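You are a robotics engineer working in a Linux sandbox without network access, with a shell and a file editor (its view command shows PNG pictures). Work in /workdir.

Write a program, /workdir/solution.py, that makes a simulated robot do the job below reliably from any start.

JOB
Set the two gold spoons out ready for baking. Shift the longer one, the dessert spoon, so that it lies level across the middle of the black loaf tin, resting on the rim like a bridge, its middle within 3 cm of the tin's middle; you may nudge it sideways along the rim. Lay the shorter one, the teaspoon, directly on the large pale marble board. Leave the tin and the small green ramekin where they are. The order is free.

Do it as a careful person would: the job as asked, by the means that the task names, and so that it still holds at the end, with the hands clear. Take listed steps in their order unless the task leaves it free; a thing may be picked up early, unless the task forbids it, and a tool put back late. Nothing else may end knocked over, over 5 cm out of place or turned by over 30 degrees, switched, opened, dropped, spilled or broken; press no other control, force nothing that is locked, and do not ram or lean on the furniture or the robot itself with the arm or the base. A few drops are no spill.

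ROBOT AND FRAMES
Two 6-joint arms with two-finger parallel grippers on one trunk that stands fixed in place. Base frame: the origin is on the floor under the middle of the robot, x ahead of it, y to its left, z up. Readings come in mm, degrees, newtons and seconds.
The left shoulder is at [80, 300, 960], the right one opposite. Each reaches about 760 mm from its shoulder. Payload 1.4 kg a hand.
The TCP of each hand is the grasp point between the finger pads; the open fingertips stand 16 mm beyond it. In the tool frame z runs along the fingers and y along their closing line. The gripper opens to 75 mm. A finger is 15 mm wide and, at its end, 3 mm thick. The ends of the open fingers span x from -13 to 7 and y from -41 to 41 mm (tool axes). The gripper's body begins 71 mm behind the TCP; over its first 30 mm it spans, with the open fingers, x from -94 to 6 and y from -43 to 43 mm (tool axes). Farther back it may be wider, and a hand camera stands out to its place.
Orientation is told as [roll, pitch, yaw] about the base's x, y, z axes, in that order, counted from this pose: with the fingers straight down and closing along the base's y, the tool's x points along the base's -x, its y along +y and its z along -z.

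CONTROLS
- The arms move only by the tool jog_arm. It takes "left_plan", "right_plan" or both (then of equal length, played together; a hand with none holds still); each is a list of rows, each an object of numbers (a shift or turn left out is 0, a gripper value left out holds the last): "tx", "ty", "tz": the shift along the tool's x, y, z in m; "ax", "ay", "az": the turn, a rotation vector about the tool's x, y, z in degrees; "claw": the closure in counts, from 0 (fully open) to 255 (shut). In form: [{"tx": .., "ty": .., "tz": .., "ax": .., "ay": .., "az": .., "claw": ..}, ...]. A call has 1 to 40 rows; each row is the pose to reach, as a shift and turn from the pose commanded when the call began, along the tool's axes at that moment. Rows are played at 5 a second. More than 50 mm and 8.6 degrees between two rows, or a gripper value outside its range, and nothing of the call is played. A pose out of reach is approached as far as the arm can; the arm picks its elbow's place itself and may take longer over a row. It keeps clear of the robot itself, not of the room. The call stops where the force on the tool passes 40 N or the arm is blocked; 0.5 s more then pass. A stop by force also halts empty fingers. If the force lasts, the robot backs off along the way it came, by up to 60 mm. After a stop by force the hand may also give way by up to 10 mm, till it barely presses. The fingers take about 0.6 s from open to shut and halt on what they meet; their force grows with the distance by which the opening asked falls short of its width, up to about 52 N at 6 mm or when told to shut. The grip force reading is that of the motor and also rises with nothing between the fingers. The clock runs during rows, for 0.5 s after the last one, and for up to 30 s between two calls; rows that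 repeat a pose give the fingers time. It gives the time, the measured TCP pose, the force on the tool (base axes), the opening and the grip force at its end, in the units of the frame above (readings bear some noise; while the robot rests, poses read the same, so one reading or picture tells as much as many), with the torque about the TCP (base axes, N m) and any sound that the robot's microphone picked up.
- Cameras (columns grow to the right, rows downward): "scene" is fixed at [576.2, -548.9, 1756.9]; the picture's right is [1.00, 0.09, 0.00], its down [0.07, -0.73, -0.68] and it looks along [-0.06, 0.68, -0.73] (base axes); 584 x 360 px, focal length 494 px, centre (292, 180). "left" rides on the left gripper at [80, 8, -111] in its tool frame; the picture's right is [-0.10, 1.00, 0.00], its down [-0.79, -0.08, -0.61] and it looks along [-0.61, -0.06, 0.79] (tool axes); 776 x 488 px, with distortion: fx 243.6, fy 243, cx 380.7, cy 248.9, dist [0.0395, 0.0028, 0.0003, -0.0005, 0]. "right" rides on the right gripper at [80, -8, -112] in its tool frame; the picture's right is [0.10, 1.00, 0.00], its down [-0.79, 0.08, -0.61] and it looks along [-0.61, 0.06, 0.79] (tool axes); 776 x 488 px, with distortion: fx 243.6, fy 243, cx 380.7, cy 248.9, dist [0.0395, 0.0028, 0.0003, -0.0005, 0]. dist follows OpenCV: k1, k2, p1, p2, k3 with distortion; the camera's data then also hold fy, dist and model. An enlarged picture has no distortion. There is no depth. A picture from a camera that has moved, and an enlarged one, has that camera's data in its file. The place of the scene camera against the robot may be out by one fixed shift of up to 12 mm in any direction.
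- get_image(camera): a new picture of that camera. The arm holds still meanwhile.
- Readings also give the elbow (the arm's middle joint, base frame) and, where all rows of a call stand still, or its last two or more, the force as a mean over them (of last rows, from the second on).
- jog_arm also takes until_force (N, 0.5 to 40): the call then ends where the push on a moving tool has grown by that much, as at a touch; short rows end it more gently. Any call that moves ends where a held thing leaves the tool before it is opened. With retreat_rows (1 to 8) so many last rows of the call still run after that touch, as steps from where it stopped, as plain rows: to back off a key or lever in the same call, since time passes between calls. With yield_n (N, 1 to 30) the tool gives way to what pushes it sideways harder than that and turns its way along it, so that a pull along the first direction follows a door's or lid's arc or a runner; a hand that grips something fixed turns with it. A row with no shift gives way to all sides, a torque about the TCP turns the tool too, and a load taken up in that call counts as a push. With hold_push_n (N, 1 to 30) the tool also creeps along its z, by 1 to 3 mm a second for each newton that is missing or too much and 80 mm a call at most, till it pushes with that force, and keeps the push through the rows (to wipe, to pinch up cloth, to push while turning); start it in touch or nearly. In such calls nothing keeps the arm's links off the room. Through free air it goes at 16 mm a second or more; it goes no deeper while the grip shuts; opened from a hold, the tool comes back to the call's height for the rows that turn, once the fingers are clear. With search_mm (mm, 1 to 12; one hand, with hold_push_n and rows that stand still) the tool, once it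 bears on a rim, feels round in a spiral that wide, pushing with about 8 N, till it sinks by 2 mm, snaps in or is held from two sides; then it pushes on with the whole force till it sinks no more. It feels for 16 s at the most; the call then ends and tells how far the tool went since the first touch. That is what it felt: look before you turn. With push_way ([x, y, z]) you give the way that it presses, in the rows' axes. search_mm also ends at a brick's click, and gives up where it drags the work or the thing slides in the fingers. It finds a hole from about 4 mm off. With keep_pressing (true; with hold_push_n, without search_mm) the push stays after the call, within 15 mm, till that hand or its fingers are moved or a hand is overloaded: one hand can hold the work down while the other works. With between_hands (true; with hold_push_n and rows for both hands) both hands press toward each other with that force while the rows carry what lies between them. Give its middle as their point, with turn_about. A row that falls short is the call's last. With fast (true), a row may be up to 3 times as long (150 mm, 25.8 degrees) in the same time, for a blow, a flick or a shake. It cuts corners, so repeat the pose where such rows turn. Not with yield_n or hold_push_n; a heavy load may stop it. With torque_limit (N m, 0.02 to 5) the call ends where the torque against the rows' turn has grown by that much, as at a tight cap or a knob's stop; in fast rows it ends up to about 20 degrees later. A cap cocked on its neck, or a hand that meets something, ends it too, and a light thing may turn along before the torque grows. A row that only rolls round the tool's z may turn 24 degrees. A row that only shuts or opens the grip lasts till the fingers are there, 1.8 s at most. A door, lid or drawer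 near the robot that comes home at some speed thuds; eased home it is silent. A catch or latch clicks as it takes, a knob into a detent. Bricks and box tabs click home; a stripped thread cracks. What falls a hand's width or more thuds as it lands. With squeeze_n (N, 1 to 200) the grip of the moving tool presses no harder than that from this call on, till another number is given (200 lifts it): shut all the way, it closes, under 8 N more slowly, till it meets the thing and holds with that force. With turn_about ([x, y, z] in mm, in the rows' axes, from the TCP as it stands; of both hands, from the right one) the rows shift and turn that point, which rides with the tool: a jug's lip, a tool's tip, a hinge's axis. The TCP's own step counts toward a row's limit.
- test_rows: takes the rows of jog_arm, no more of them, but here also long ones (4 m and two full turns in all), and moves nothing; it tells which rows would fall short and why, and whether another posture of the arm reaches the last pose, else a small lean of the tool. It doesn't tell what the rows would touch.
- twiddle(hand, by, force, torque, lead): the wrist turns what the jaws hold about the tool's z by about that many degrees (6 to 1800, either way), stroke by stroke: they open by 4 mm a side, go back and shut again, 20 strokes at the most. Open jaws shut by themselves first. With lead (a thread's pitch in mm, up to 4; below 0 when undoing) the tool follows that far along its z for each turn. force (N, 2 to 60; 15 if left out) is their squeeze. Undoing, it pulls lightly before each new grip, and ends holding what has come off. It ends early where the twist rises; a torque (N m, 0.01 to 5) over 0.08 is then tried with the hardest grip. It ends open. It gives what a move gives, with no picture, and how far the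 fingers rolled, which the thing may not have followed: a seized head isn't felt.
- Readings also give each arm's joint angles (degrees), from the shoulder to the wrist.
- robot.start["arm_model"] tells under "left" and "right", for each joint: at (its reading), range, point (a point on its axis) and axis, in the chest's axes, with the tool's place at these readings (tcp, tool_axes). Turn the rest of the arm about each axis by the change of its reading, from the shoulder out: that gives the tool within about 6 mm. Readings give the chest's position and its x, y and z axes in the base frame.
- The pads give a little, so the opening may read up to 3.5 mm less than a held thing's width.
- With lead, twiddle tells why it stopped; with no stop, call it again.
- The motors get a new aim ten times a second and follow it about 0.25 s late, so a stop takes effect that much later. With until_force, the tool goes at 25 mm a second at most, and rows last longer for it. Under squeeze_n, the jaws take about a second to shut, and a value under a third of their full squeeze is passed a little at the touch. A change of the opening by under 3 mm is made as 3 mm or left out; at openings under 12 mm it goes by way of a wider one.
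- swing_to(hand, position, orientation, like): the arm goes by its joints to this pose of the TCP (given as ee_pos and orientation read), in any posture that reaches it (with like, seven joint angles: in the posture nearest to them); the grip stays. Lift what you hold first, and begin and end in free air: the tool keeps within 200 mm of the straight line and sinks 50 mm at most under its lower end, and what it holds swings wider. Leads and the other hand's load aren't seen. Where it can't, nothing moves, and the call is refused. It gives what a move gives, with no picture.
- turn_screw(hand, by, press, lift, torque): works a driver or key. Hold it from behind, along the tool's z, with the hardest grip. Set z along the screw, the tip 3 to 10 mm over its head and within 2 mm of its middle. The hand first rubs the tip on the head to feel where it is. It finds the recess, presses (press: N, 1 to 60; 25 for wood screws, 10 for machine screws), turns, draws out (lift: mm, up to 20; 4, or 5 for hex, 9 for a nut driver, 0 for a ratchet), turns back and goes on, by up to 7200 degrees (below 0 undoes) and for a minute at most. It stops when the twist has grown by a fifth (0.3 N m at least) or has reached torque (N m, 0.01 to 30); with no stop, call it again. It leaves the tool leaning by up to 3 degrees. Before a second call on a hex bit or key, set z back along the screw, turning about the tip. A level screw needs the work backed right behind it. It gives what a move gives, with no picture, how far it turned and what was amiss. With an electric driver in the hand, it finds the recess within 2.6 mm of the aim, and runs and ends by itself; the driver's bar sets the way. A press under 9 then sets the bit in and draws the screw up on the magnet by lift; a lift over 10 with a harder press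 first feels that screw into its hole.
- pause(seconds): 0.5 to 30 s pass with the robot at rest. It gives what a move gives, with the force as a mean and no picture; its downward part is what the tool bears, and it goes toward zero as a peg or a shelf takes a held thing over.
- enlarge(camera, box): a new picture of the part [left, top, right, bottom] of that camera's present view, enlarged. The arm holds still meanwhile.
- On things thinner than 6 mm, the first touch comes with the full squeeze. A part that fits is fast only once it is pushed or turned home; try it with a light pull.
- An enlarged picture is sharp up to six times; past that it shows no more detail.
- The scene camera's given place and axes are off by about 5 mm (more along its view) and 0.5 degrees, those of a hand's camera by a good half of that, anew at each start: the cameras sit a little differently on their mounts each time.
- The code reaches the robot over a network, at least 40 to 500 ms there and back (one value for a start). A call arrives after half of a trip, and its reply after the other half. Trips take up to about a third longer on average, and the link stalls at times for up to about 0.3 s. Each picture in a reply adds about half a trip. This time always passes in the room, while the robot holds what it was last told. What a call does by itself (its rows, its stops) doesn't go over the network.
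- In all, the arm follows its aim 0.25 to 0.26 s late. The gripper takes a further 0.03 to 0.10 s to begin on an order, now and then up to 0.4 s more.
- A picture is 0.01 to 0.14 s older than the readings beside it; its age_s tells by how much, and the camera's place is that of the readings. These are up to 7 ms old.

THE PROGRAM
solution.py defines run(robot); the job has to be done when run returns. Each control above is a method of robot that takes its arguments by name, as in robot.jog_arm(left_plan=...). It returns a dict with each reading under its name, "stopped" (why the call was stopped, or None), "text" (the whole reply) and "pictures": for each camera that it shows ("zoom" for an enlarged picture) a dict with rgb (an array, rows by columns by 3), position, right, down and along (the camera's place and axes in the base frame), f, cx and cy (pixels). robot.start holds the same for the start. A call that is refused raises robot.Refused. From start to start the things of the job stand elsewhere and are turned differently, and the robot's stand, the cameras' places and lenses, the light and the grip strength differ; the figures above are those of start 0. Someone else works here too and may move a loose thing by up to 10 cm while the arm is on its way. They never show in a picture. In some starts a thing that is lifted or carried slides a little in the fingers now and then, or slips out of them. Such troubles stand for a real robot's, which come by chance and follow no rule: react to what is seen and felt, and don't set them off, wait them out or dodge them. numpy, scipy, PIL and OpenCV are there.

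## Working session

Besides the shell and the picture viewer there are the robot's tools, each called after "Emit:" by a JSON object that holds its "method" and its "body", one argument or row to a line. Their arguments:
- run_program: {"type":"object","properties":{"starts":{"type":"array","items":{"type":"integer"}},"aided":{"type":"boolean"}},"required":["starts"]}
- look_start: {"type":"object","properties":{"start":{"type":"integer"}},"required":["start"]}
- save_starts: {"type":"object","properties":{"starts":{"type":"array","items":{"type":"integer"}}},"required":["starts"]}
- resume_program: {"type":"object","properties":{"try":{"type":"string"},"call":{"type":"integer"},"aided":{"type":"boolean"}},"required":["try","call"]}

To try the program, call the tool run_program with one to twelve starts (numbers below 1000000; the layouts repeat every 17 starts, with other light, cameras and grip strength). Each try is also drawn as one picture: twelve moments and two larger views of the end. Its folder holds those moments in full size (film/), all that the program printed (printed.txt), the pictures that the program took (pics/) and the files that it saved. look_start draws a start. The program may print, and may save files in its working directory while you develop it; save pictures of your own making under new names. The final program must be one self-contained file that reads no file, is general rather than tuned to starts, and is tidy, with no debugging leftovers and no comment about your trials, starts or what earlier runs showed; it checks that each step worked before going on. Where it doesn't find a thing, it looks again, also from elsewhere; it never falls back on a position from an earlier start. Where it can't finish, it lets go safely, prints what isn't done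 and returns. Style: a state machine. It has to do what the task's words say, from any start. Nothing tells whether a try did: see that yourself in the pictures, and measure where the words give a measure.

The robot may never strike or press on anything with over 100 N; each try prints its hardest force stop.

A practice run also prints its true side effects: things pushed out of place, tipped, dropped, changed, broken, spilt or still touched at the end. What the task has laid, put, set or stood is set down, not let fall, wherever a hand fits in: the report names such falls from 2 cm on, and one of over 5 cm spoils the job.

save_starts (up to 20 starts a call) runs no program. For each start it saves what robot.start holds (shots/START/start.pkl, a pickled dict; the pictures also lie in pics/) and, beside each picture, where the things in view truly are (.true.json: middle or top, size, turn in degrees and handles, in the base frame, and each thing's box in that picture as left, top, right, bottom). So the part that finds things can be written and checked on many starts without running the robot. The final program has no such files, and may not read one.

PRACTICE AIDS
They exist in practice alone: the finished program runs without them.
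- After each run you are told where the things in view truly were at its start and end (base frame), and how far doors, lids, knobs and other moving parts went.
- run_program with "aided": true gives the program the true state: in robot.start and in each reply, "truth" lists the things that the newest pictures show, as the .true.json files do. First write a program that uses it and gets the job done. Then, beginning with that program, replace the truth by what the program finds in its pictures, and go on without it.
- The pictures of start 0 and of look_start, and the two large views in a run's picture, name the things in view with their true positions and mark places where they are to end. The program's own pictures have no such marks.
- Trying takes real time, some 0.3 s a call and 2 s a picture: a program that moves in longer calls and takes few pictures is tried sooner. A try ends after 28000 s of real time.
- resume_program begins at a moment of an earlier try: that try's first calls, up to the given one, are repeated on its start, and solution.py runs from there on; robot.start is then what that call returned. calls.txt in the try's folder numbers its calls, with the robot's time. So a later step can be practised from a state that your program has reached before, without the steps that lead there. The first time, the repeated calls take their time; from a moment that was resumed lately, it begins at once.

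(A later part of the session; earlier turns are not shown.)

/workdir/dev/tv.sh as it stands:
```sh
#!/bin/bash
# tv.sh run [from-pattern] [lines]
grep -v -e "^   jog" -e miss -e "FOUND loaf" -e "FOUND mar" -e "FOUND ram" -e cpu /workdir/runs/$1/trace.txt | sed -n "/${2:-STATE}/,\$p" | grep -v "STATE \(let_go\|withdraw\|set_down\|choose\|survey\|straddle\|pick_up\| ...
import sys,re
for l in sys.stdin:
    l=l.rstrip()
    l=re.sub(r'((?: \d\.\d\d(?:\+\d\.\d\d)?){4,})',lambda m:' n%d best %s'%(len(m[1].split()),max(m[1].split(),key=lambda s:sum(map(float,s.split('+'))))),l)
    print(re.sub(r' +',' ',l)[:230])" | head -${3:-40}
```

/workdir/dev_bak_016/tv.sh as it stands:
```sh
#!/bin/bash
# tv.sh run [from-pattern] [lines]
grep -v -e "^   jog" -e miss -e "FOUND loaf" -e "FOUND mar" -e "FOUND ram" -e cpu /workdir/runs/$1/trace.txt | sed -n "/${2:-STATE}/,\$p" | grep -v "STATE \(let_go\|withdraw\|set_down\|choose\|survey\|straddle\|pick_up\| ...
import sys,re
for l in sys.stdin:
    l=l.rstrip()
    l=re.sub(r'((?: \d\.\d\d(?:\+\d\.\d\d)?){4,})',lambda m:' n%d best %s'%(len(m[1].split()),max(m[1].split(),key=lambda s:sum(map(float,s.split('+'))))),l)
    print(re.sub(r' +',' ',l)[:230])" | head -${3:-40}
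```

```bash
cd /workdir/dev; sed -n '/STATE straddle/,/STATE withdraw/p' ../runs/020_start165/trace.txt | head -48 | tail -38 | cut -c1-140 | paste - - | sed 's/  */ /g' | cut -c1-200; for r in 41 50 44; do echo == $r; ./tv.sh 021_start$r "SETBACK\|DROP" 22 | grep -v "FOUND dess"; done
```

```text
 jog 27.3 l 1 pos [676.7 55.3 999.8] w 20.0 F [ 5.7 -4.1 -1.7] 	 miss [-0.6 -0.6 -1.8] [ 0.2 0.3 -0.2] of 6
 jog 28.4 l 2 pos [ 682.7 51. 1001.1] w 20.0 F [-7.3 1.6 -1.1] 	 miss [-0.5 1.8 6.9] [-0.3 -0.5 0. ] of 11
 jog 29.7 l 3 pos [692. 44. 984.3] w 20.0 F [-13.3 5. -2.3] 	 miss [ 2.2 0.8 -4.3] [-0.1 0.2 0. ] of 16
 jog 30.6 l 1 pos [691. 44.7 984.7] w 20.0 F [-5.8 1.3 -3.3] 	 miss [ 1.2 1.5 -3.9] [ 0.1 0.5 -0. ] of 5
 jog 31.5 l 1 pos [691.3 41.5 987.1] w 20.0 F [10.5 -3.8 1.2] 	 miss [ 1.5 -1.7 -1.5] [ 0. -0.3 0.2] of 4
 LOOK 4 err [ 1.8 -4.8 -29.3] [ 1.4 3.2 -3.5] grip off [ 1.3 -1.7 -2.6] [-0. -0.4 0.4] 0.93/81 0.00/0 0.77/106 0.00/0 dessert spoon [69	 jog 33.0 l 1 pos [687.6 43.3 983.6] w 20.0 F [-2.2 1. -3.6] 
 miss [-2.5 0.4 -5.2] [0.5 1.2 0. ] of 3	 jog 33.9 l 1 pos [691.5 42.4 993.4] w 20.0 F [-0.1 0.2 -1.3] 
 miss [ 1.4 -0.5 4.6] [-0.4 -0.8 0.2] of 6	STATE nudge call 23
 jog 35.4 l 3 pos [691.3 42.5 993.4] w 10.1 F [ 0.7 -0.3 -0.3] 	 jog 36.7 l 3 pos [681.3 49.4 996.3] w 10.1 F [ 7.4 -3.5 1.6] 
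 miss [-0.1 -3.6 3.7] [-0.2 -0.3 0. ] of 14	 jog 38.0 l 3 pos [672.3 63.4 996.5] w 10.1 F [ 7.5 -2.4 1.7] 
 miss [ 0.9 -0.1 4.8] [-0.5 -0.8 0. ] of 18	 jog 39.2 l 3 pos [659.5 74.7 984.7] w 10.0 F [ 7.1 -2.6 0. ] 
 miss [-2. 0.7 -6.2] [ 0.5 0.9 -0. ] of 16	 jog 40.5 l 3 pos [652.2 84.4 990.4] w 10.0 F [ 6.9 -2.6 0.3] 
 miss [ 0.6 -0.1 0.4] [ 0.2 -0.1 0.3] of 14	 jog 41.8 l 3 pos [642.3 94.9 988.9] w 10.0 F [ 7.1 -3.4 1. ] 
 miss [ 0.7 -0.1 -0.3] [-0.3 -0.1 0. ] of 15	 jog 43.2 l 3 pos [632.2 107.1 988.5] w 10.0 F [ 9.4 -3.8 1.1] 
 miss [0.5 1.6 0.2] [ 0. 0.2 -0.1] of 15	 jog 44.1 l 1 pos [631.7 106.7 988.4] w 10.0 F [ 5.1 -2.1 1.1] 
 miss [-0. 1.2 0.1] [ 0. 0.2 -0.2] of 2	STATE let_go call 31
 jog 45.5 l 3 pos [631.4 106. 988.3] w 20.0 F [ 5.8 -0.7 1.2] 	 jog 46.7 l 2 pos [625.5 111.7 996.4] w 20.0 F [ 7. -1.9 -0.6] 
 miss [ 0.4 -0.6 1.6] [-0.1 -0.2 0.2] of 11	 jog 47.7 l 2 pos [ 619.6 118.6 1001.6] w 20.0 F [ 5.4 -1.1 -0.2] 
 miss [ 0.7 -0. 0.4] [-0.2 -0.1 0.3] of 11	STATE withdraw call 34
== 41
DROP at 26.45480580455635
 SEARCH 6 scene loa 0.91 | ram 0.81 | des 0.40 0.91 | tea n26 best 0.84
 FOUND teaspoon [573.4 89.7 956.6] yaw 9.0 pitch -39.8 roll 0
 plan teaspoon left cost 7.6 tilt 8 roll 0 along -14 goal [673.5 121.6 919. ] -15 -40 margin 58
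STATE approach call 50
 REG 7 err [-12. -0.5 -12.7] [ 2.5 0.8 -0.2] 0.98/96 0.98/93 1.00/15 0.31/29
 CONFIRM 8 True tea n20 best 0.84+0.72 teaspoon [570.9 89.8 956.3] yaw 1.5 pitch -27.1 roll 0
 plan teaspoon left cost 5.9 tilt 23 roll 0 along -7 goal [673.5 121.6 919. ] -10 -27 margin 50
 LOOK 9 err [-11. -1.8 -14.4] [2.6 0.6 0.4] grip off [-0.2 -1.4 19.2] [0.2 0.1 0.3] 0.86/86 0.99/137 0.00/1 0.90/30 teaspoon [570.9 90.1 956.4] yaw 1.8 pitch -27.1 roll 0
 LOOK 10 err [-11. -1.5 -14.6] [2.2 1.4 0.3] grip off [ 0.5 1.3 -1.9] [-0.4 0.9 0.1] 0.89/88 0.91/92 0.00/0 0.93/28 teaspoon [571. 90.3 956.4] yaw 2.0 pitch -27.2 roll 0
 LOOK 11 err [-10.2 -0.7 -13.7] [2.6 0.9 0.3] grip off [ 2.9 -0.6 -0.8] [ 0.5 2. -0.1] 0.85/116 0.38/136 1.00/14 0.48/58 teaspoon [ 569.5 93.2 1011.8] yaw 2.1 pitch -29.5 roll 1
 LOOK 12 err [ -9.9 -1.4 -13.4] [3. 1. 0.6] grip off [ 1.9 -0.4 0.9] [ 0.5 3.4 -0.3] 0.24/33 0.79/107 0.00/5 0.78/58 teaspoon [673.9 122.3 980.2] yaw -10.0 pitch -29.8 roll 1
 SEARCH 13 scene loa 0.91 | ram 0.84 | des 0.42 0.91 | tea 0.91
 FOUND teaspoon [672.6 122.9 919. ] yaw -11.4 pitch 0.0 roll 0
== 50
DROP at 43.86882303121514
 SEARCH 5 scene loa 0.84 | ram 0.89 | des 0.94 | tea n116 best 0.53
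 FOUND teaspoon [ 679.3 -200. 979.7] yaw 51.9 pitch 48.2 roll 6
STATE approach call 46
 REG 6 err [ 9.6 3.6 -4.1] [-1.6 2. 1.4] 0.84/159 0.93/28 1.00/46 0.09/11
 CONFIRM 7 True tea n18 best 0.66+0.48 teaspoon [ 685.1 -194. 970.1] yaw -127.4 pitch -30.8 roll 174
 plan teaspoon right cost 22.6 tilt -83 roll 21 along 29 goal [ 595.6 -246.8 929.1] -127 -31 margin 59
 LOOK 8 err [11.5 5.6 -7.4] [-1.5 1.7 1.1] grip off [-3.6 -6.3 19.4] [ 0.2 0.3 -0.4] 0.83/92 0.96/98 0.91/33 0.75/28 teaspoon [ 684.7 -193.8 970. ] yaw -127.4 pitch -30.7 roll 174
 LOOK 9 err [11.2 5.4 -6.7] [-1.6 1.8 0.8] grip off [0.9 0.9 0.7] [-0.2 -0.1 -0.2] 0.63/73 0.91/80 0.71/21 0.93/29 teaspoon [ 684.5 -193.5 969.9] yaw -127.4 pitch -30.6 roll 174
 LOOK 10 err [10.9 5.8 -6.4] [-1.2 1.5 1.1] grip off [0.6 1.6 0.6] [ 0.3 -0.1 -0.1] 0.88/115 0.97/107 0.94/31 0.42/38 teaspoon [ 683.4 -193. 1020.9] yaw -127.2 pitch -30.0 roll 174
 LOOK 11 err [10.9 6.1 -5.9] [-0.6 1.4 1.1] grip off [0.8 1.5 0.2] [-0.4 0.1 -0.2] 0.95/82 0.95/64 0.91/22 0.45/38 teaspoon [ 596.7 -245.6 1022.4] yaw -127.2 pitch -30.6 roll 173
 SETBACK the right arm stopped in row 3 (right hand): the held thing left the tool; the commanded pose is now the measured one
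 SEARCH 12 scene loa 0.83 | ram 0.88 | des 0.94 | tea 0.81
 FOUND teaspoon [ 602.5 -245.2 929.2] yaw -112.8 pitch -0.0 roll -0
 plan teaspoon right cost 7.2 tilt -56 roll 0 along -8 goal [ 595.6 -246.9 929.2] -125 0 margin 50
STATE approach call 91
 REG 13 err [10.9 6.8 -2.1] [0. 0.7 1.1] 0.88/121 0.99/68 0.74/27 0.45/29
 CONFIRM 14 True tea n20 best 0.84+0.56 teaspoon [ 603.8 -243.1 926.5] yaw -112.6 pitch 0.2 roll -3
 SEARCH 15 scene loa 0.84 | ram 0.88 | des 0.94 | tea 0.83
== 44
DROP at 40.20554231883955
 SEARCH 5 scene loa 0.90 | ram 0.90 | des 0.95 | tea 0.80 0.92
 FOUND teaspoon [603.6 279.8 967.6] yaw -9.3 pitch -0.0 roll -0
 plan teaspoon left cost 18.6 tilt 53 roll 7 along 4 goal [722.2 294. 925.6] -9 0 margin 27
STATE approach call 40
 REG 6 err [-5.1 -4.2 5.3] [ 1.2 -2.2 0.4] 0.98/112 0.93/85 1.00/10 0.50/48
 CONFIRM 7 True tea n22 best 0.94+0.71 teaspoon [604.3 281. 966. ] yaw -11.7 pitch -2.6 roll -4
 plan teaspoon left cost 24.3 tilt 38 roll -14 along 10 goal [605.4 322.8 925.6] 0 0 margin 15
 LOOK 8 err [-1.8 -2.8 3.8] [ 1.1 -2.2 0.3] grip off [ 2.7 6.1 18.4] [-0.4 0.4 -1.1] 0.96/103 0.94/128 0.75/4 0.73/82 teaspoon [604.3 281.1 966. ] yaw -11.0 pitch -2.6 roll -4
 LOOK 9 err [-0.3 -1.5 3. ] [ 0.8 -2.4 0.4] grip off [ 1.8 2.5 -0.8] [-0.5 -0. -0.2] 0.97/61 0.90/114 0.00/0 0.64/74 teaspoon [603.8 281.2 965.9] yaw -10.7 pitch -2.7 roll -4
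 LOOK 10 err [-0.8 -1.9 4. ] [ 0.9 -2.2 0.5] grip off [ 1. -1.3 -0.6] [0.6 0.3 0.9] 0.97/100 0.95/119 0.80/5 0.70/57 teaspoon [602.2 282.2 983.9] yaw -11.2 pitch -2.8 roll -4
 LOOK 11 err [-1.9 -3.2 3.9] [ 0.9 -2. 0.1] grip off [ 0.5 -0.8 -0.5] [0.2 0.3 1.3] 0.98/59 0.94/113 0.00/0 0.66/56 teaspoon [603.3 322.3 983.7] yaw -1.5 pitch -0.1 roll -5
 SEARCH 12 scene loa 0.90 | ram 0.88 | des 0.95 | tea 0.80 0.21
 FOUND teaspoon [607.1 320.4 925.5] yaw -1.7 pitch 0.0 roll -0
```

```bash
cd /workdir/dev; sed -n '/LOOK 11/,/STATE withdraw/p' ../runs/021_start50/trace.txt | cut -c1-150; sed -n '/LOOK 10/,/STATE withdraw/p' ../runs/021_start41/trace.txt | grep -v miss| cut -c1-110; for r in 34 39 42 47; do echo == $r; ./tv.sh 021_start$r "DROP" 22 | grep -e CONFIRM -e plan -e SETB | sed 's/CONFIRM.*teaspoon//' ; tac ../runs/021_start$r/trace.txt | sed -n '/STATE let_go/,/STATE set_down/p' | sed '/STATE set_down/q' | tac | paste - - | sed 's/  */ /g' | cut -c1-130; done
```

```text
 LOOK 11 err [10.9  6.1 -5.9] [-0.6  1.4  1.1] grip off [0.8 1.5 0.2] [-0.4  0.1 -0.2] 0.95/82 0.95/64 0.91/22 0.45/38 teaspoon [ 596.7 -245.6 1022.4]
STATE set_down call 70
   jog 96.5 r 3 pos [ 575.3 -273.2 1043.6] w 9.5 F [5.5 0.  2.2]   
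   jog 97.7 r 3 pos [ 574.8 -273.5 1030.4] w 9.5 F [ 3.6 -0.3  2.3]   
        miss [-0.5 -0.3  0.6] [ 0.   0.1 -0. ] of 14
   jog 98.9 r 3 pos [ 575.8 -272.9 1017.2] w 9.5 F [ 4.9 -1.3  1. ]   
        miss [0.5 0.3 1.1] [ 0.  0. -0.] of 14
   jog 100.0 r 3 pos [ 575.5 -273.2 1002.4] w 9.5 F [ 3.4 -0.6 -1.2]   
        miss [0.2 0.  0.1] [ 0. -0.  0.] of 15
   jog 101.2 r 3 pos [ 575.8 -273.4  987.6] w 9.5 F [5.9 0.2 1.8]   
        miss [ 0.5 -0.2 -0.9] [-0.  -0.4  0.1] of 14
   jog 102.5 r 3 pos [ 576.4 -272.3  978.4] w 9.4 F [ 1.1 -0.1  2.7]   
        miss [1.1 0.9 3.7] [-0.1 -0.7  0.3] of 13
   jog 104.1 r 3 pos [ 574.3 -272.   959.9] w 0.0 F [ 0.1  0.6 -1.4] stopped in row 3 (right hand): the held thing left the tool; the commanded pose i
  SETBACK the right arm stopped in row 3 (right hand): the held thing left the tool; the commanded pose is now the measured one
STATE let_go call 77
   jog 105.5 r 3 pos [ 574.3 -271.9  959.8] w 20.0 F [-0.7  0.3 -0.6]   
   jog 106.5 r 2 pos [ 574.  -267.2  966. ] w 20.0 F [ 0.1 -0.4 -2.4]   
        miss [-0.4 -1.8 -2.7] [0.  0.4 0.1] of 11
   jog 107.7 r 3 pos [ 574.3 -258.5  978.5] w 20.0 F [ 4.4 -1.9 -1.1]   
        miss [-0.2  0.4  1. ] [ 0.2 -0.   0.1] of 14
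STATE withdraw call 80
 LOOK 10 err [-11.   -1.5 -14.6] [2.2 1.4 0.3] grip off [ 0.5  1.3 -1.9] [-0.4  0.9  0.1] 0.89/88 0.91/92 0.00
   jog 112.5 l 1 pos [556.3  90.  963.1] w 20.1 F [ 5.9 -3.2  0.9]   
   jog 113.7 l 1 pos [555.2  90.1 961.1] w 20.1 F [ 5.4 -2.6  1.2]   
STATE pick_up call 67
   jog 115.8 l 3 pos [555.4  90.3 961.3] w 6.5 F [ 3.7 -1.8  0.1]   
STATE carry call 68
   jog 117.6 l 3 pos [553.3  90.9 969.6] w 6.5 F [-0.8  1.7 -2.9]   
   jog 119.3 l 4 pos [555.5  90.2 992.2] w 6.5 F [-0.7  0.  -3.2]   
   jog 120.7 l 2 pos [ 556.1   90.9 1006.1] w 6.5 F [-5.8  4.6 -2.7]   
   jog 122.0 l 2 pos [ 555.3   91.1 1015.9] w 6.5 F [-6.7  3.7 -3.2]   
 LOOK 11 err [-10.2  -0.7 -13.7] [2.6 0.9 0.3] grip off [ 2.9 -0.6 -0.8] [ 0.5  2.  -0.1] 0.85/116 0.38/136 1.
   jog 124.9 l 5 pos [ 582.6   95.3 1012.9] w 6.5 F [-5.4  2.1 -3.7]   
   jog 126.8 l 5 pos [ 605.   109.3 1005.5] w 6.5 F [ 3.3 -2.8  2.1]   
   jog 128.8 l 5 pos [ 633.5  115.6 1000.4] w 6.5 F [ 8.3 -4.3  4. ]   
   jog 131.0 l 5 pos [658.1 124.2 988.8] w 6.5 F [11.3 -4.4  2. ]   
   jog 132.3 l 1 pos [ 656.7  124.6 1004.3] w 6.5 F [-6.5  1.7 -2.7]   
   jog 133.6 l 2 pos [656.3 125.5 983.8] w 6.5 F [-13.2   3.5  -4. ]   
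   jog 135.2 l 2 pos [ 658.8  122.8 1002. ] w 6.5 F [-7.7  2.5 -2.2]   
   jog 136.5 l 1 pos [658.6 124.6 987.8] w 6.5 F [ 9.9 -3.4  2.9]   
 LOOK 12 err [ -9.9  -1.4 -13.4] [3.  1.  0.6] grip off [ 1.9 -0.4  0.9] [ 0.5  3.4 -0.3] 0.24/33 0.79/107 0.0
STATE set_down call 82
   jog 138.8 l 3 pos [658.7 124.1 986.2] w 6.5 F [ 5.2 -1.6  1. ]   
   jog 140.3 l 3 pos [658.1 124.7 972.7] w 6.5 F [15.7 -5.6  4. ]   
   jog 141.9 l 3 pos [658.8 124.5 960.8] w 6.5 F [11.5 -3.9  1.6]   
   jog 143.4 l 3 pos [660.6 124.1 954.3] w 6.5 F [ 1.3 -1.9  1.1]   
   jog 145.2 l 4 pos [663.5 122.7 945. ] w 6.5 F [ 6.5 -2.3  2.8]   
   jog 146.6 l 2 pos [657.4 125.2 934.1] w 6.8 F [-13.7   4.   -0.2]   
   jog 147.7 l 1 pos [657.6 124.5 934.5] w 6.5 F [-6.7  1.6  0. ]   
STATE let_go call 89
   jog 149.8 l 3 pos [658.7 123.9 935.5] w 19.7 F [ 4.8 -1.6  1.5]   
   jog 151.2 l 2 pos [656.6 124.3 937.3] w 19.7 F [-10.7   2.8  -1.7]   
   jog 152.9 l 4 pos [658.3 123.8 954.5] w 19.7 F [-6.6  2.3 -4.1]   
STATE withdraw call 92
== 34
 plan teaspoon left cost 22.3 tilt 71 roll -7 along 22 goal [658.7 315.5 934.8] -4 24 margin 22
  [651.9 283.7 962.2] yaw 7.8 pitch 24.8 roll -1
 plan teaspoon left cost 22.4 tilt 71 roll -7 along 22 goal [658.7 315.5 934.8] -4 25 margin 22
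STATE set_down call 69	 jog 114.2 l 3 pos [672.2 315.8 978.6] w 8.1 F [-8.7 -1.1 -2.1] 
 jog 115.4 l 3 pos [674. 315.4 964.6] w 8.1 F [9.5 1.2 2.4] 	 miss [ 1.8 -0.4 -0.6] [-0.2 -0.1 -0.2] of 13
 jog 116.6 l 3 pos [676.1 316.2 962.8] w 8.1 F [12.3 1.1 3.8] 	 miss [ 3.9 0.4 11.1] [-0.3 -1.7 -0.4] of 13
 jog 117.6 l 2 pos [676.1 315.1 960. ] w 8.1 F [-7.2 -0.4 1.2] 	 miss [ 3.9 -0.7 8.3] [-0.2 -1.6 -0.3] of 12
 jog 118.6 l 2 pos [676.1 315.7 958.3] w 8.4 F [-5.8 -0.5 1.9] 	 miss [ 3.9 -0.1 6.6] [-0.1 -1.5 -0.2] of 9
STATE let_go call 74	
== 39
 plan teaspoon left cost 9.6 tilt 53 roll -7 along -2 goal [715.1 300. 930.2] 0 0 margin 40
  [697.7 293.8 935.4] yaw -12.4 pitch 1.6 roll 180
 plan teaspoon left cost 4.4 tilt 50 roll -7 along -2 goal [715.7 284. 930.2] -12 0 margin 46
STATE set_down call 69	 jog 94.3 l 3 pos [705.1 286.9 948.8] w 6.5 F [16. 1.1 0.5] 
 miss [ 0.8 -0.3 1.9] [-0. -0.2 0. ] of 13	STATE let_go call 70
== 42
 plan teaspoon left cost 20.8 tilt 47 roll -35 along -7 goal [710.1 126.5 922.9] 2 0 margin 35
  [612.3 88.2 959.3] yaw -7.5 pitch -30.5 roll 4
 plan teaspoon left cost 13.0 tilt 26 roll -7 along -7 goal [698.1 127.4 922.9] -20 -30 margin 22
STATE set_down call 71	 jog 134.0 l 3 pos [ 682.4 134.7 1006.7] w 7.1 F [-7.4 2. -1.6] 
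 jog 135.5 l 3 pos [683.7 134.1 996.3] w 7.1 F [-2.5 0.2 0. ] 	 miss [ 1.3 -0.6 3.3] [-0.1 -0.4 -0.4] of 14
 jog 137.0 l 3 pos [680.8 134.9 972.5] w 7.1 F [ 7.1 -1.9 1.4] 	 miss [-1.6 0.2 -6.9] [ 0.3 0.6 -0.1] of 17
 jog 138.3 l 2 pos [683.7 134.7 970.1] w 7.1 F [-1. 0. -0.1] 	 miss [1.3 0. 4.4] [ 0.1 -0.1 0.1] of 7
 jog 140.0 l 4 pos [684.7 135.1 955.6] w 7.0 F [ 7.7 -1.8 0.5] 	 miss [2.3 0.4 3.6] [-0.2 -1.1 0. ] of 18
 jog 141.6 l 3 pos [687.4 133.5 954.3] w 6.8 F [ 1.1 -0.7 3.9] 	 miss [ 5. -1.2 15.9] [-0.5 -2.2 -0.1] of 17
 jog 143.1 l 3 pos [687.8 132. 951.7] w 7.0 F [1.4 0. 5.7] 	 miss [ 5.4 -2.7 13.3] [-0.8 -2.5 0.1] of 17
 jog 144.6 l 2 pos [686.8 134.4 946.6] w 7.0 F [ 5.8 -1.2 5.8] 	 miss [ 4.4 -0.3 8.2] [-0.7 -1.7 0.1] of 15
STATE let_go call 79	
== 47
 plan teaspoon left cost 11.2 tilt 50 roll 0 along -2 goal [704.5 255.3 915.9] -10 0 margin 31
  [659. 270.2 915.9] yaw -33.8 pitch -0.0 roll -0
 plan teaspoon left cost 11.1 tilt 50 roll 0 along -2 goal [704.5 255.3 915.9] -10 0 margin 31
STATE set_down call 61	 jog 110.1 l 3 pos [695.8 258.5 932.8] w 6.6 F [0.2 0.5 0. ] 
 miss [1.4 0. 0.2] [-0.3 -0.1 0.2] of 12	 jog 111.2 l 1 pos [695.8 258.8 933.3] w 6.6 F [13.8 0.4 2. ] 
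 miss [1.4 0.3 0.7] [-0.1 -0.2 0.3] of 1	 jog 112.3 l 1 pos [695.4 258.3 933.1] w 6.6 F [ 8.7 -0.5 1.2] 
 miss [ 1. -0.2 0.5] [-0. -0.3 0.2] of 2	STATE let_go call 64
```

```bash
cd /workdir/dev; ls; cat build.sh; wc -l p*_*.py; cat p6_job.py
```

```text
b1.py
build.sh
cache.py
col.py
common.py
d1.py
d2.py
dbg.py
drift.py
drift2.py
drop.py
exp1.py
explore_head.py
fall.py
fing.py
fr.py
fr2.py
fr3.py
g.py
hook.py
kin.py
mont.py
old
p1_geom.py
p2_vision.py
p3_search.py
p4_arm.py
p5_plan.py
p6_job.py
plantest.py
reach.py
rect.py
reg.py
replay.py
rigs.pkl
rt.py
s1.py
sq.py
t.py
tune.py
tune1.py
tv.sh
#!/bin/bash
cd /workdir/dev
if [ "$1" = final ]; then cat p[0-9]_*.py > ../solution.py; else cat p[0-9]_*.py dbg.py hook.py > ../solution.py; fi
python3 -c "compile(open('../solution.py').read(),'s','exec')" && wc -l ../solution.py
  300 p1_geom.py
  209 p2_vision.py
  227 p3_search.py
  218 p4_arm.py
  208 p5_plan.py
  289 p6_job.py
 1451 total

# ---------------------------------------------------------------------------- the job

class State(enum.Enum):
    SURVEY = enum.auto()
    LOOK_AGAIN = enum.auto()
    CHOOSE = enum.auto()
    APPROACH = enum.auto()
    STRADDLE = enum.auto()
    NUDGE = enum.auto()
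    PICK_UP = enum.auto()
    CARRY = enum.auto()
    SET_DOWN = enum.auto()
    LET_GO = enum.auto()
    WITHDRAW = enum.auto()
    FINISHED = enum.auto()


AFTER_SETBACK = {
    State.SURVEY: State.SURVEY,
    State.LOOK_AGAIN: State.WITHDRAW,
    State.CHOOSE: State.FINISHED,
    State.APPROACH: State.WITHDRAW,
    State.STRADDLE: State.LET_GO,
    State.NUDGE: State.LET_GO,
    State.PICK_UP: State.LET_GO,
    State.CARRY: State.SET_DOWN,
    State.SET_DOWN: State.LET_GO,
    State.LET_GO: State.WITHDRAW,
    State.WITHDRAW: State.WITHDRAW,
}
ATTEMPTS_PER_SPOON, SETBACKS_IN_ALL = 6, 20


class Job:
    """The state machine. Each state is the method of its name, which returns the next state."""

    def __init__(self, robot):
        self.robot = robot
        self.worktop = Worktop()
        self.hands = [Hand(robot, side) for side in ("left", "right")]
        self.scene = Camera(robot, "scene", Body("room"), camera_pose(robot.start["pictures"]["scene"]))
        self.seen = Survey(self.worktop, self.hands)
        self.attempts = dict.fromkeys(self.worktop.spoons, 0)
        self.vantages = []
        self.fallen = set()  # Spoons that slipped from the fingers and have not been set down since.
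        self.approved = {}  # Spoons that two views showed in place, and how the scene camera alone saw them.
        self.hand = self.spoon = self.plan = None
        self.held = None  # The spoon's pose in the tool frame, while it goes with the hand.

    def run(self):
        state, setbacks = State.SURVEY, 0
        while state is not State.FINISHED:
            try:
                state = getattr(self, state.name.lower())()
            except (Setback, self.robot.Refused) as trouble:
                print(f"{state.name}: {trouble}")
                setbacks += 1
                if self.hand is not None:
                    self.hand.handicap += 2
                state = AFTER_SETBACK[state]
                if setbacks >= SETBACKS_IN_ALL and state in (State.SURVEY, State.WITHDRAW):
                    state = State.FINISHED
        self.report()

    def done_with(self, spoon):
        if spoon not in self.seen.found or spoon in self.fallen:
            return False
        return in_place(self.worktop, spoon) or (
            spoon in self.approved and distance(spoon.pose, self.approved[spoon]) < 20)

    def report(self):
        for spoon, place in zip(self.worktop.spoons, ("across the middle of the tin", "on the board")):
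            if self.done_with(spoon):
                print(f"Done: the {spoon.name} lies {place}.")
            elif spoon in self.seen.found:
                print(f"Not done: the {spoon.name} has not been laid {place}.")
            else:
                print(f"Not done: the {spoon.name} was not found.")

    # States

    def survey(self):
        """Finds everything afresh. This is also the check of the work so far."""
        self.seen = Survey(self.worktop, self.hands)
        self.seen.search(self.scene)
        if not self.seen.missing:
            return State.CHOOSE
        places = [body.position for body in self.seen.missing + self.worktop.vessels if body.position.any()]
        places += [WORKSPACE_MIDDLE + side * 150 * LEFT for side in (-1, 1)]
        self.vantages = [place for k, place in enumerate(places)
                         if all(np.linalg.norm(place - earlier) > 80 for earlier in places[:k])]
        return State.LOOK_AGAIN

    def look_again(self):
        """Takes a hand to where something may be: that changes what its arm hides, and brings its camera near."""
        place = self.vantages.pop(0)
        self.hand = hand = self.nearest_hand(place)
        self.go_to_lookout(self.pose_before(place))
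        self.seen.search(self.scene)
        if self.seen.missing:
            if self.seen.landmarks:
                hand.register(self.seen.landmarks)
            self.seen.search(hand.camera)
        self.park()
        return State.LOOK_AGAIN if self.seen.missing and self.vantages else State.CHOOSE

    def choose(self):
        """Picks the spoon to work on and the hand for it."""
        for spoon in self.worktop.spoons:
            if spoon in self.seen.found and self.attempts[spoon] < ATTEMPTS_PER_SPOON and not self.done_with(spoon):
                self.attempts[spoon] += 1
                self.spoon, self.plan = spoon, make_plan(self.worktop, self.hands, spoon)
                self.hand = self.plan.hand if self.plan else self.nearest_hand(spoon.position)
                return State.APPROACH
        return State.FINISHED

    def approach(self):
        """Brings the hand's camera over the spoon, and plans again with what that shows."""
        hand, spoon, from_afar = self.hand, self.spoon, self.spoon.pose
        hand.open_to(WORKING_OPENING)
        self.go_to_lookout(self.grip_pose() if self.plan else self.pose_before(spoon.position))
        for stray in hand.register(self.seen.landmarks):
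            if stray in self.worktop.vessels:
                raise Setback(f"the {stray.name} is not where it was")
        if not self.seen.confirm(spoon, hand.camera.whole):
            raise Setback(f"the {spoon.name} is not where it was")
        self.plan = make_plan(self.worktop, [hand], spoon)
        if in_place(self.worktop, spoon) and (spoon not in self.fallen or self.plan is None):
            self.fallen.discard(spoon)
            self.approved[spoon] = from_afar
            return State.WITHDRAW
        if self.plan is None:
            hand.handicap += 20
            raise Setback(f"the {hand.name} hand cannot get at the {spoon.name}")
        return State.STRADDLE

    def straddle(self):
        """Lowers the open fingers to either side of the handle."""
        hand = self.hand
        for pose in route(self.worktop, hand, shifted(self.grip_pose(HOVER), 12 * UP), 15):
            hand.move(pose, pace=20)
        hand.creep(self.grip_pose(HOVER), tolerance=2)
        self.locate()
        hand.settle(self.grip_pose(HOVER))
        hand.creep(self.grip_pose(), stride=12, tries=2)
        self.locate()
        hand.settle(self.grip_pose(), tries=2)
        return State.NUDGE if self.plan.sliding else State.PICK_UP

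    def nudge(self):
        """Slides the spoon along the rim between loose fingers, so that nothing presses on the tin."""
        plan, hand, spoon = self.plan, self.hand, self.spoon
        closing = np.abs(plan.grip[:3, 1])
        hand.open_to(closing @ [0, spoon.width_at(0), spoon.THICKNESS] + 2)
        hand.creep(plan.goal @ plan.grip)
        spoon.pose = plan.goal
        if closing[2] < np.sin(40 * DEG):
            hand.open_to(0, squeeze_n=8)  # A light pinch sets it square.
        return State.LET_GO

    def pick_up(self):
        """Pinches the handle, and does so again if the fingers missed it or crept up as they shut."""
        hand, spoon = self.hand, self.spoon
        for _ in range(3):
            grip = self.grip_pose()
            if distance(grip, spoon.frame @ self.plan.grip) > PINCH_DEPTH / 2:
                hand.move(shifted(grip, -3 * UP))  # The handle lies on a floor: bear lightly on that.
            hand.open_to(0, squeeze_n=20)
            if hand.holds and hand.position[2] < grip[2, 3] + 3.5:
                self.plan.grip = squared(self.plan.grip)
                self.held = inverse(spoon.frame @ squared(inverse(spoon.frame) @ hand.pose)) @ spoon.pose
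                spoon.pose = hand.pose @ self.held
                return State.CARRY
            hand.open_to(WORKING_OPENING)
            self.locate()
            hand.settle(self.grip_pose(), tries=2)
        raise Setback(f"the fingers get no hold of the {spoon.name}")

    def carry(self):
        """Takes the spoon over its place, as low as the things in between allow."""
        plan, hand = self.plan, self.hand
        up, over = route(self.worktop, hand, landed(self.worktop, plan.goal @ plan.grip), 9, plan.spoon)
        hand.creep(up, tolerance=2)
        self.locate()
        hand.creep(over, stride=30, tolerance=2)
        self.locate()
        return State.SET_DOWN

    def set_down(self):
        """Lowers the spoon, if it is still held, till it lies level on what is under it."""
        hand, spoon = self.hand, self.spoon
        spoon.pose = hand.pose @ self.held
        self.fallen.add(spoon)
        if hand.holds:
            if abs(pitch_of(spoon.pose)) > 8 * DEG:
                hand.open_to(0, squeeze_n=3)  # So that it can swing level between the pads.
            pinched = spoon.local(apply(hand.pose, PINCH_POINT[None])) * AHEAD
            levelled = flat_pose(apply(spoon.frame, pinched)[0], yaw_of(spoon.pose)) @ pose_of(-pinched[0])
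            underside = apply(levelled, spoon.underside)
            height = (underside[:, 2] - self.worktop.surface(underside)).min()
            hand.creep(landed(self.worktop, shifted(hand.pose, -height * UP)), tries=2)
            spoon.pose = shifted(levelled, -height * UP)
            self.fallen.discard(spoon)
        return State.LET_GO

    def let_go(self):
        hand, self.held = self.hand, None
        hand.open_to(WORKING_OPENING, squeeze_n=200)
        hand.creep(shifted(hand.pose, HOVER * way_out(self.spoon, hand.pose)), stride=12, tolerance=4)
        return State.WITHDRAW

    def withdraw(self):
        hand = self.hand
        if distance(hand.reading, hand.home) > 60 and hand.position[2] < self.cruising_height - 25:
            lookout = self.lookout(hand.pose)
            for pose in (*route(self.worktop, hand, lookout, 12), lookout):
                hand.move(pose, pace=20)
        self.park()
        return State.SURVEY

    # Poses and moves that the states share

    @property
    def cruising_height(self):
        tin = self.worktop.tin
        return (tin.position[2] or WORKSPACE_MIDDLE[2]) + tin.height + 85

    def ready_pose(self):
        """Over the hand's home and drawn in, clear of the worktop."""
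        hand = self.hand
        outward = unit((hand.home[:3, 3] - hand.arm.pivot) * (AHEAD + LEFT))
        position = (hand.arm.pivot + 230 * outward) * (AHEAD + LEFT) + self.cruising_height * UP
        return pose_of(position, tool_rotation(np.arctan2(outward[1], outward[0]), 25 * DEG))

    def lookout(self, pose):
        """A pose over and before the given one, leaning as far as the wrist needs it to."""
        outward = unit((pose[:3, 3] - self.hand.arm.pivot) * (AHEAD + LEFT))
        shift = (self.cruising_height - pose[2, 3]) * (UP - 0.6 * outward)
        poses = stepped(pose, np.array([np.r_[shift, lean * DEG * np.cross(outward, UP)] for lean in range(0, 40, 3)]))
        return poses[np.minimum(self.hand.slack(poses), 8 * DEG).argmax()]

    def nearest_hand(self, place):
        return min(self.hands, key=lambda hand: np.linalg.norm(place - hand.arm.pivot) + 10 * hand.handicap)

    def pose_before(self, place):
        """A pose within easy reach from which the hand points toward a place."""
        pivot = self.hand.arm.pivot
        outward = (place - pivot) * (AHEAD + LEFT)
        position = pivot + unit(outward) * min(np.linalg.norm(outward), 520)
        return pose_of(np.r_[position[:2], place[2]], tool_rotation(np.arctan2(outward[1], outward[0]), 25 * DEG))

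    def grip_pose(self, height=0.0):
        pose = landed(self.worktop, self.spoon.frame @ self.plan.grip)
        return shifted(pose, height * way_out(self.spoon, pose))

    def go_to_lookout(self, pose):
        self.hand.move(self.ready_pose())
        self.hand.move(self.lookout(pose))

    def park(self):
        hand = self.hand
        hand.pose = hand.reading
        if distance(hand.pose, hand.home) > 60:
            hand.move(self.ready_pose())
            hand.move(hand.home)

    def locate(self):
        """Refines the poses of hand and spoon from a new picture, and checks that the spoon is there."""
        hand, spoon, things = self.hand, self.spoon, self.seen.landmarks
        view = hand.look()
        spoon_sighting = [(view, spoon, things + [hand])]
        sightings = [(view, thing, things + [hand]) for thing in things if thing is not spoon]
        if self.held is None:
            freedom = {hand: freedom_of(3, 3, 1, 1)}
            fit(sightings + spoon_sighting, freedom, (16, 10, 6))
            fit(sightings + spoon_sighting, freedom | {spoon: freedom_of(1.5, 0.5, 0.5, 1)}, (6, 4, 3))
            if absent(*agreement(spoon_sighting), 0.15):
                raise Setback(f"the {spoon.name} is not where it should be")
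        else:
            spoon.pose = hand.pose @ self.held
            fit(sightings, {hand: freedom_of(1, 1, 0.5, 0.5)}, (12, 8, 5, 3))
            spoon.pose = hand.pose @ self.held
            fit(spoon_sighting, {spoon: freedom_of(4, 1, 2, 2)}, (16, 10, 6, 4))
            self.held = inverse(hand.pose) @ spoon.pose


def run(robot):
    Job(robot).run()
```

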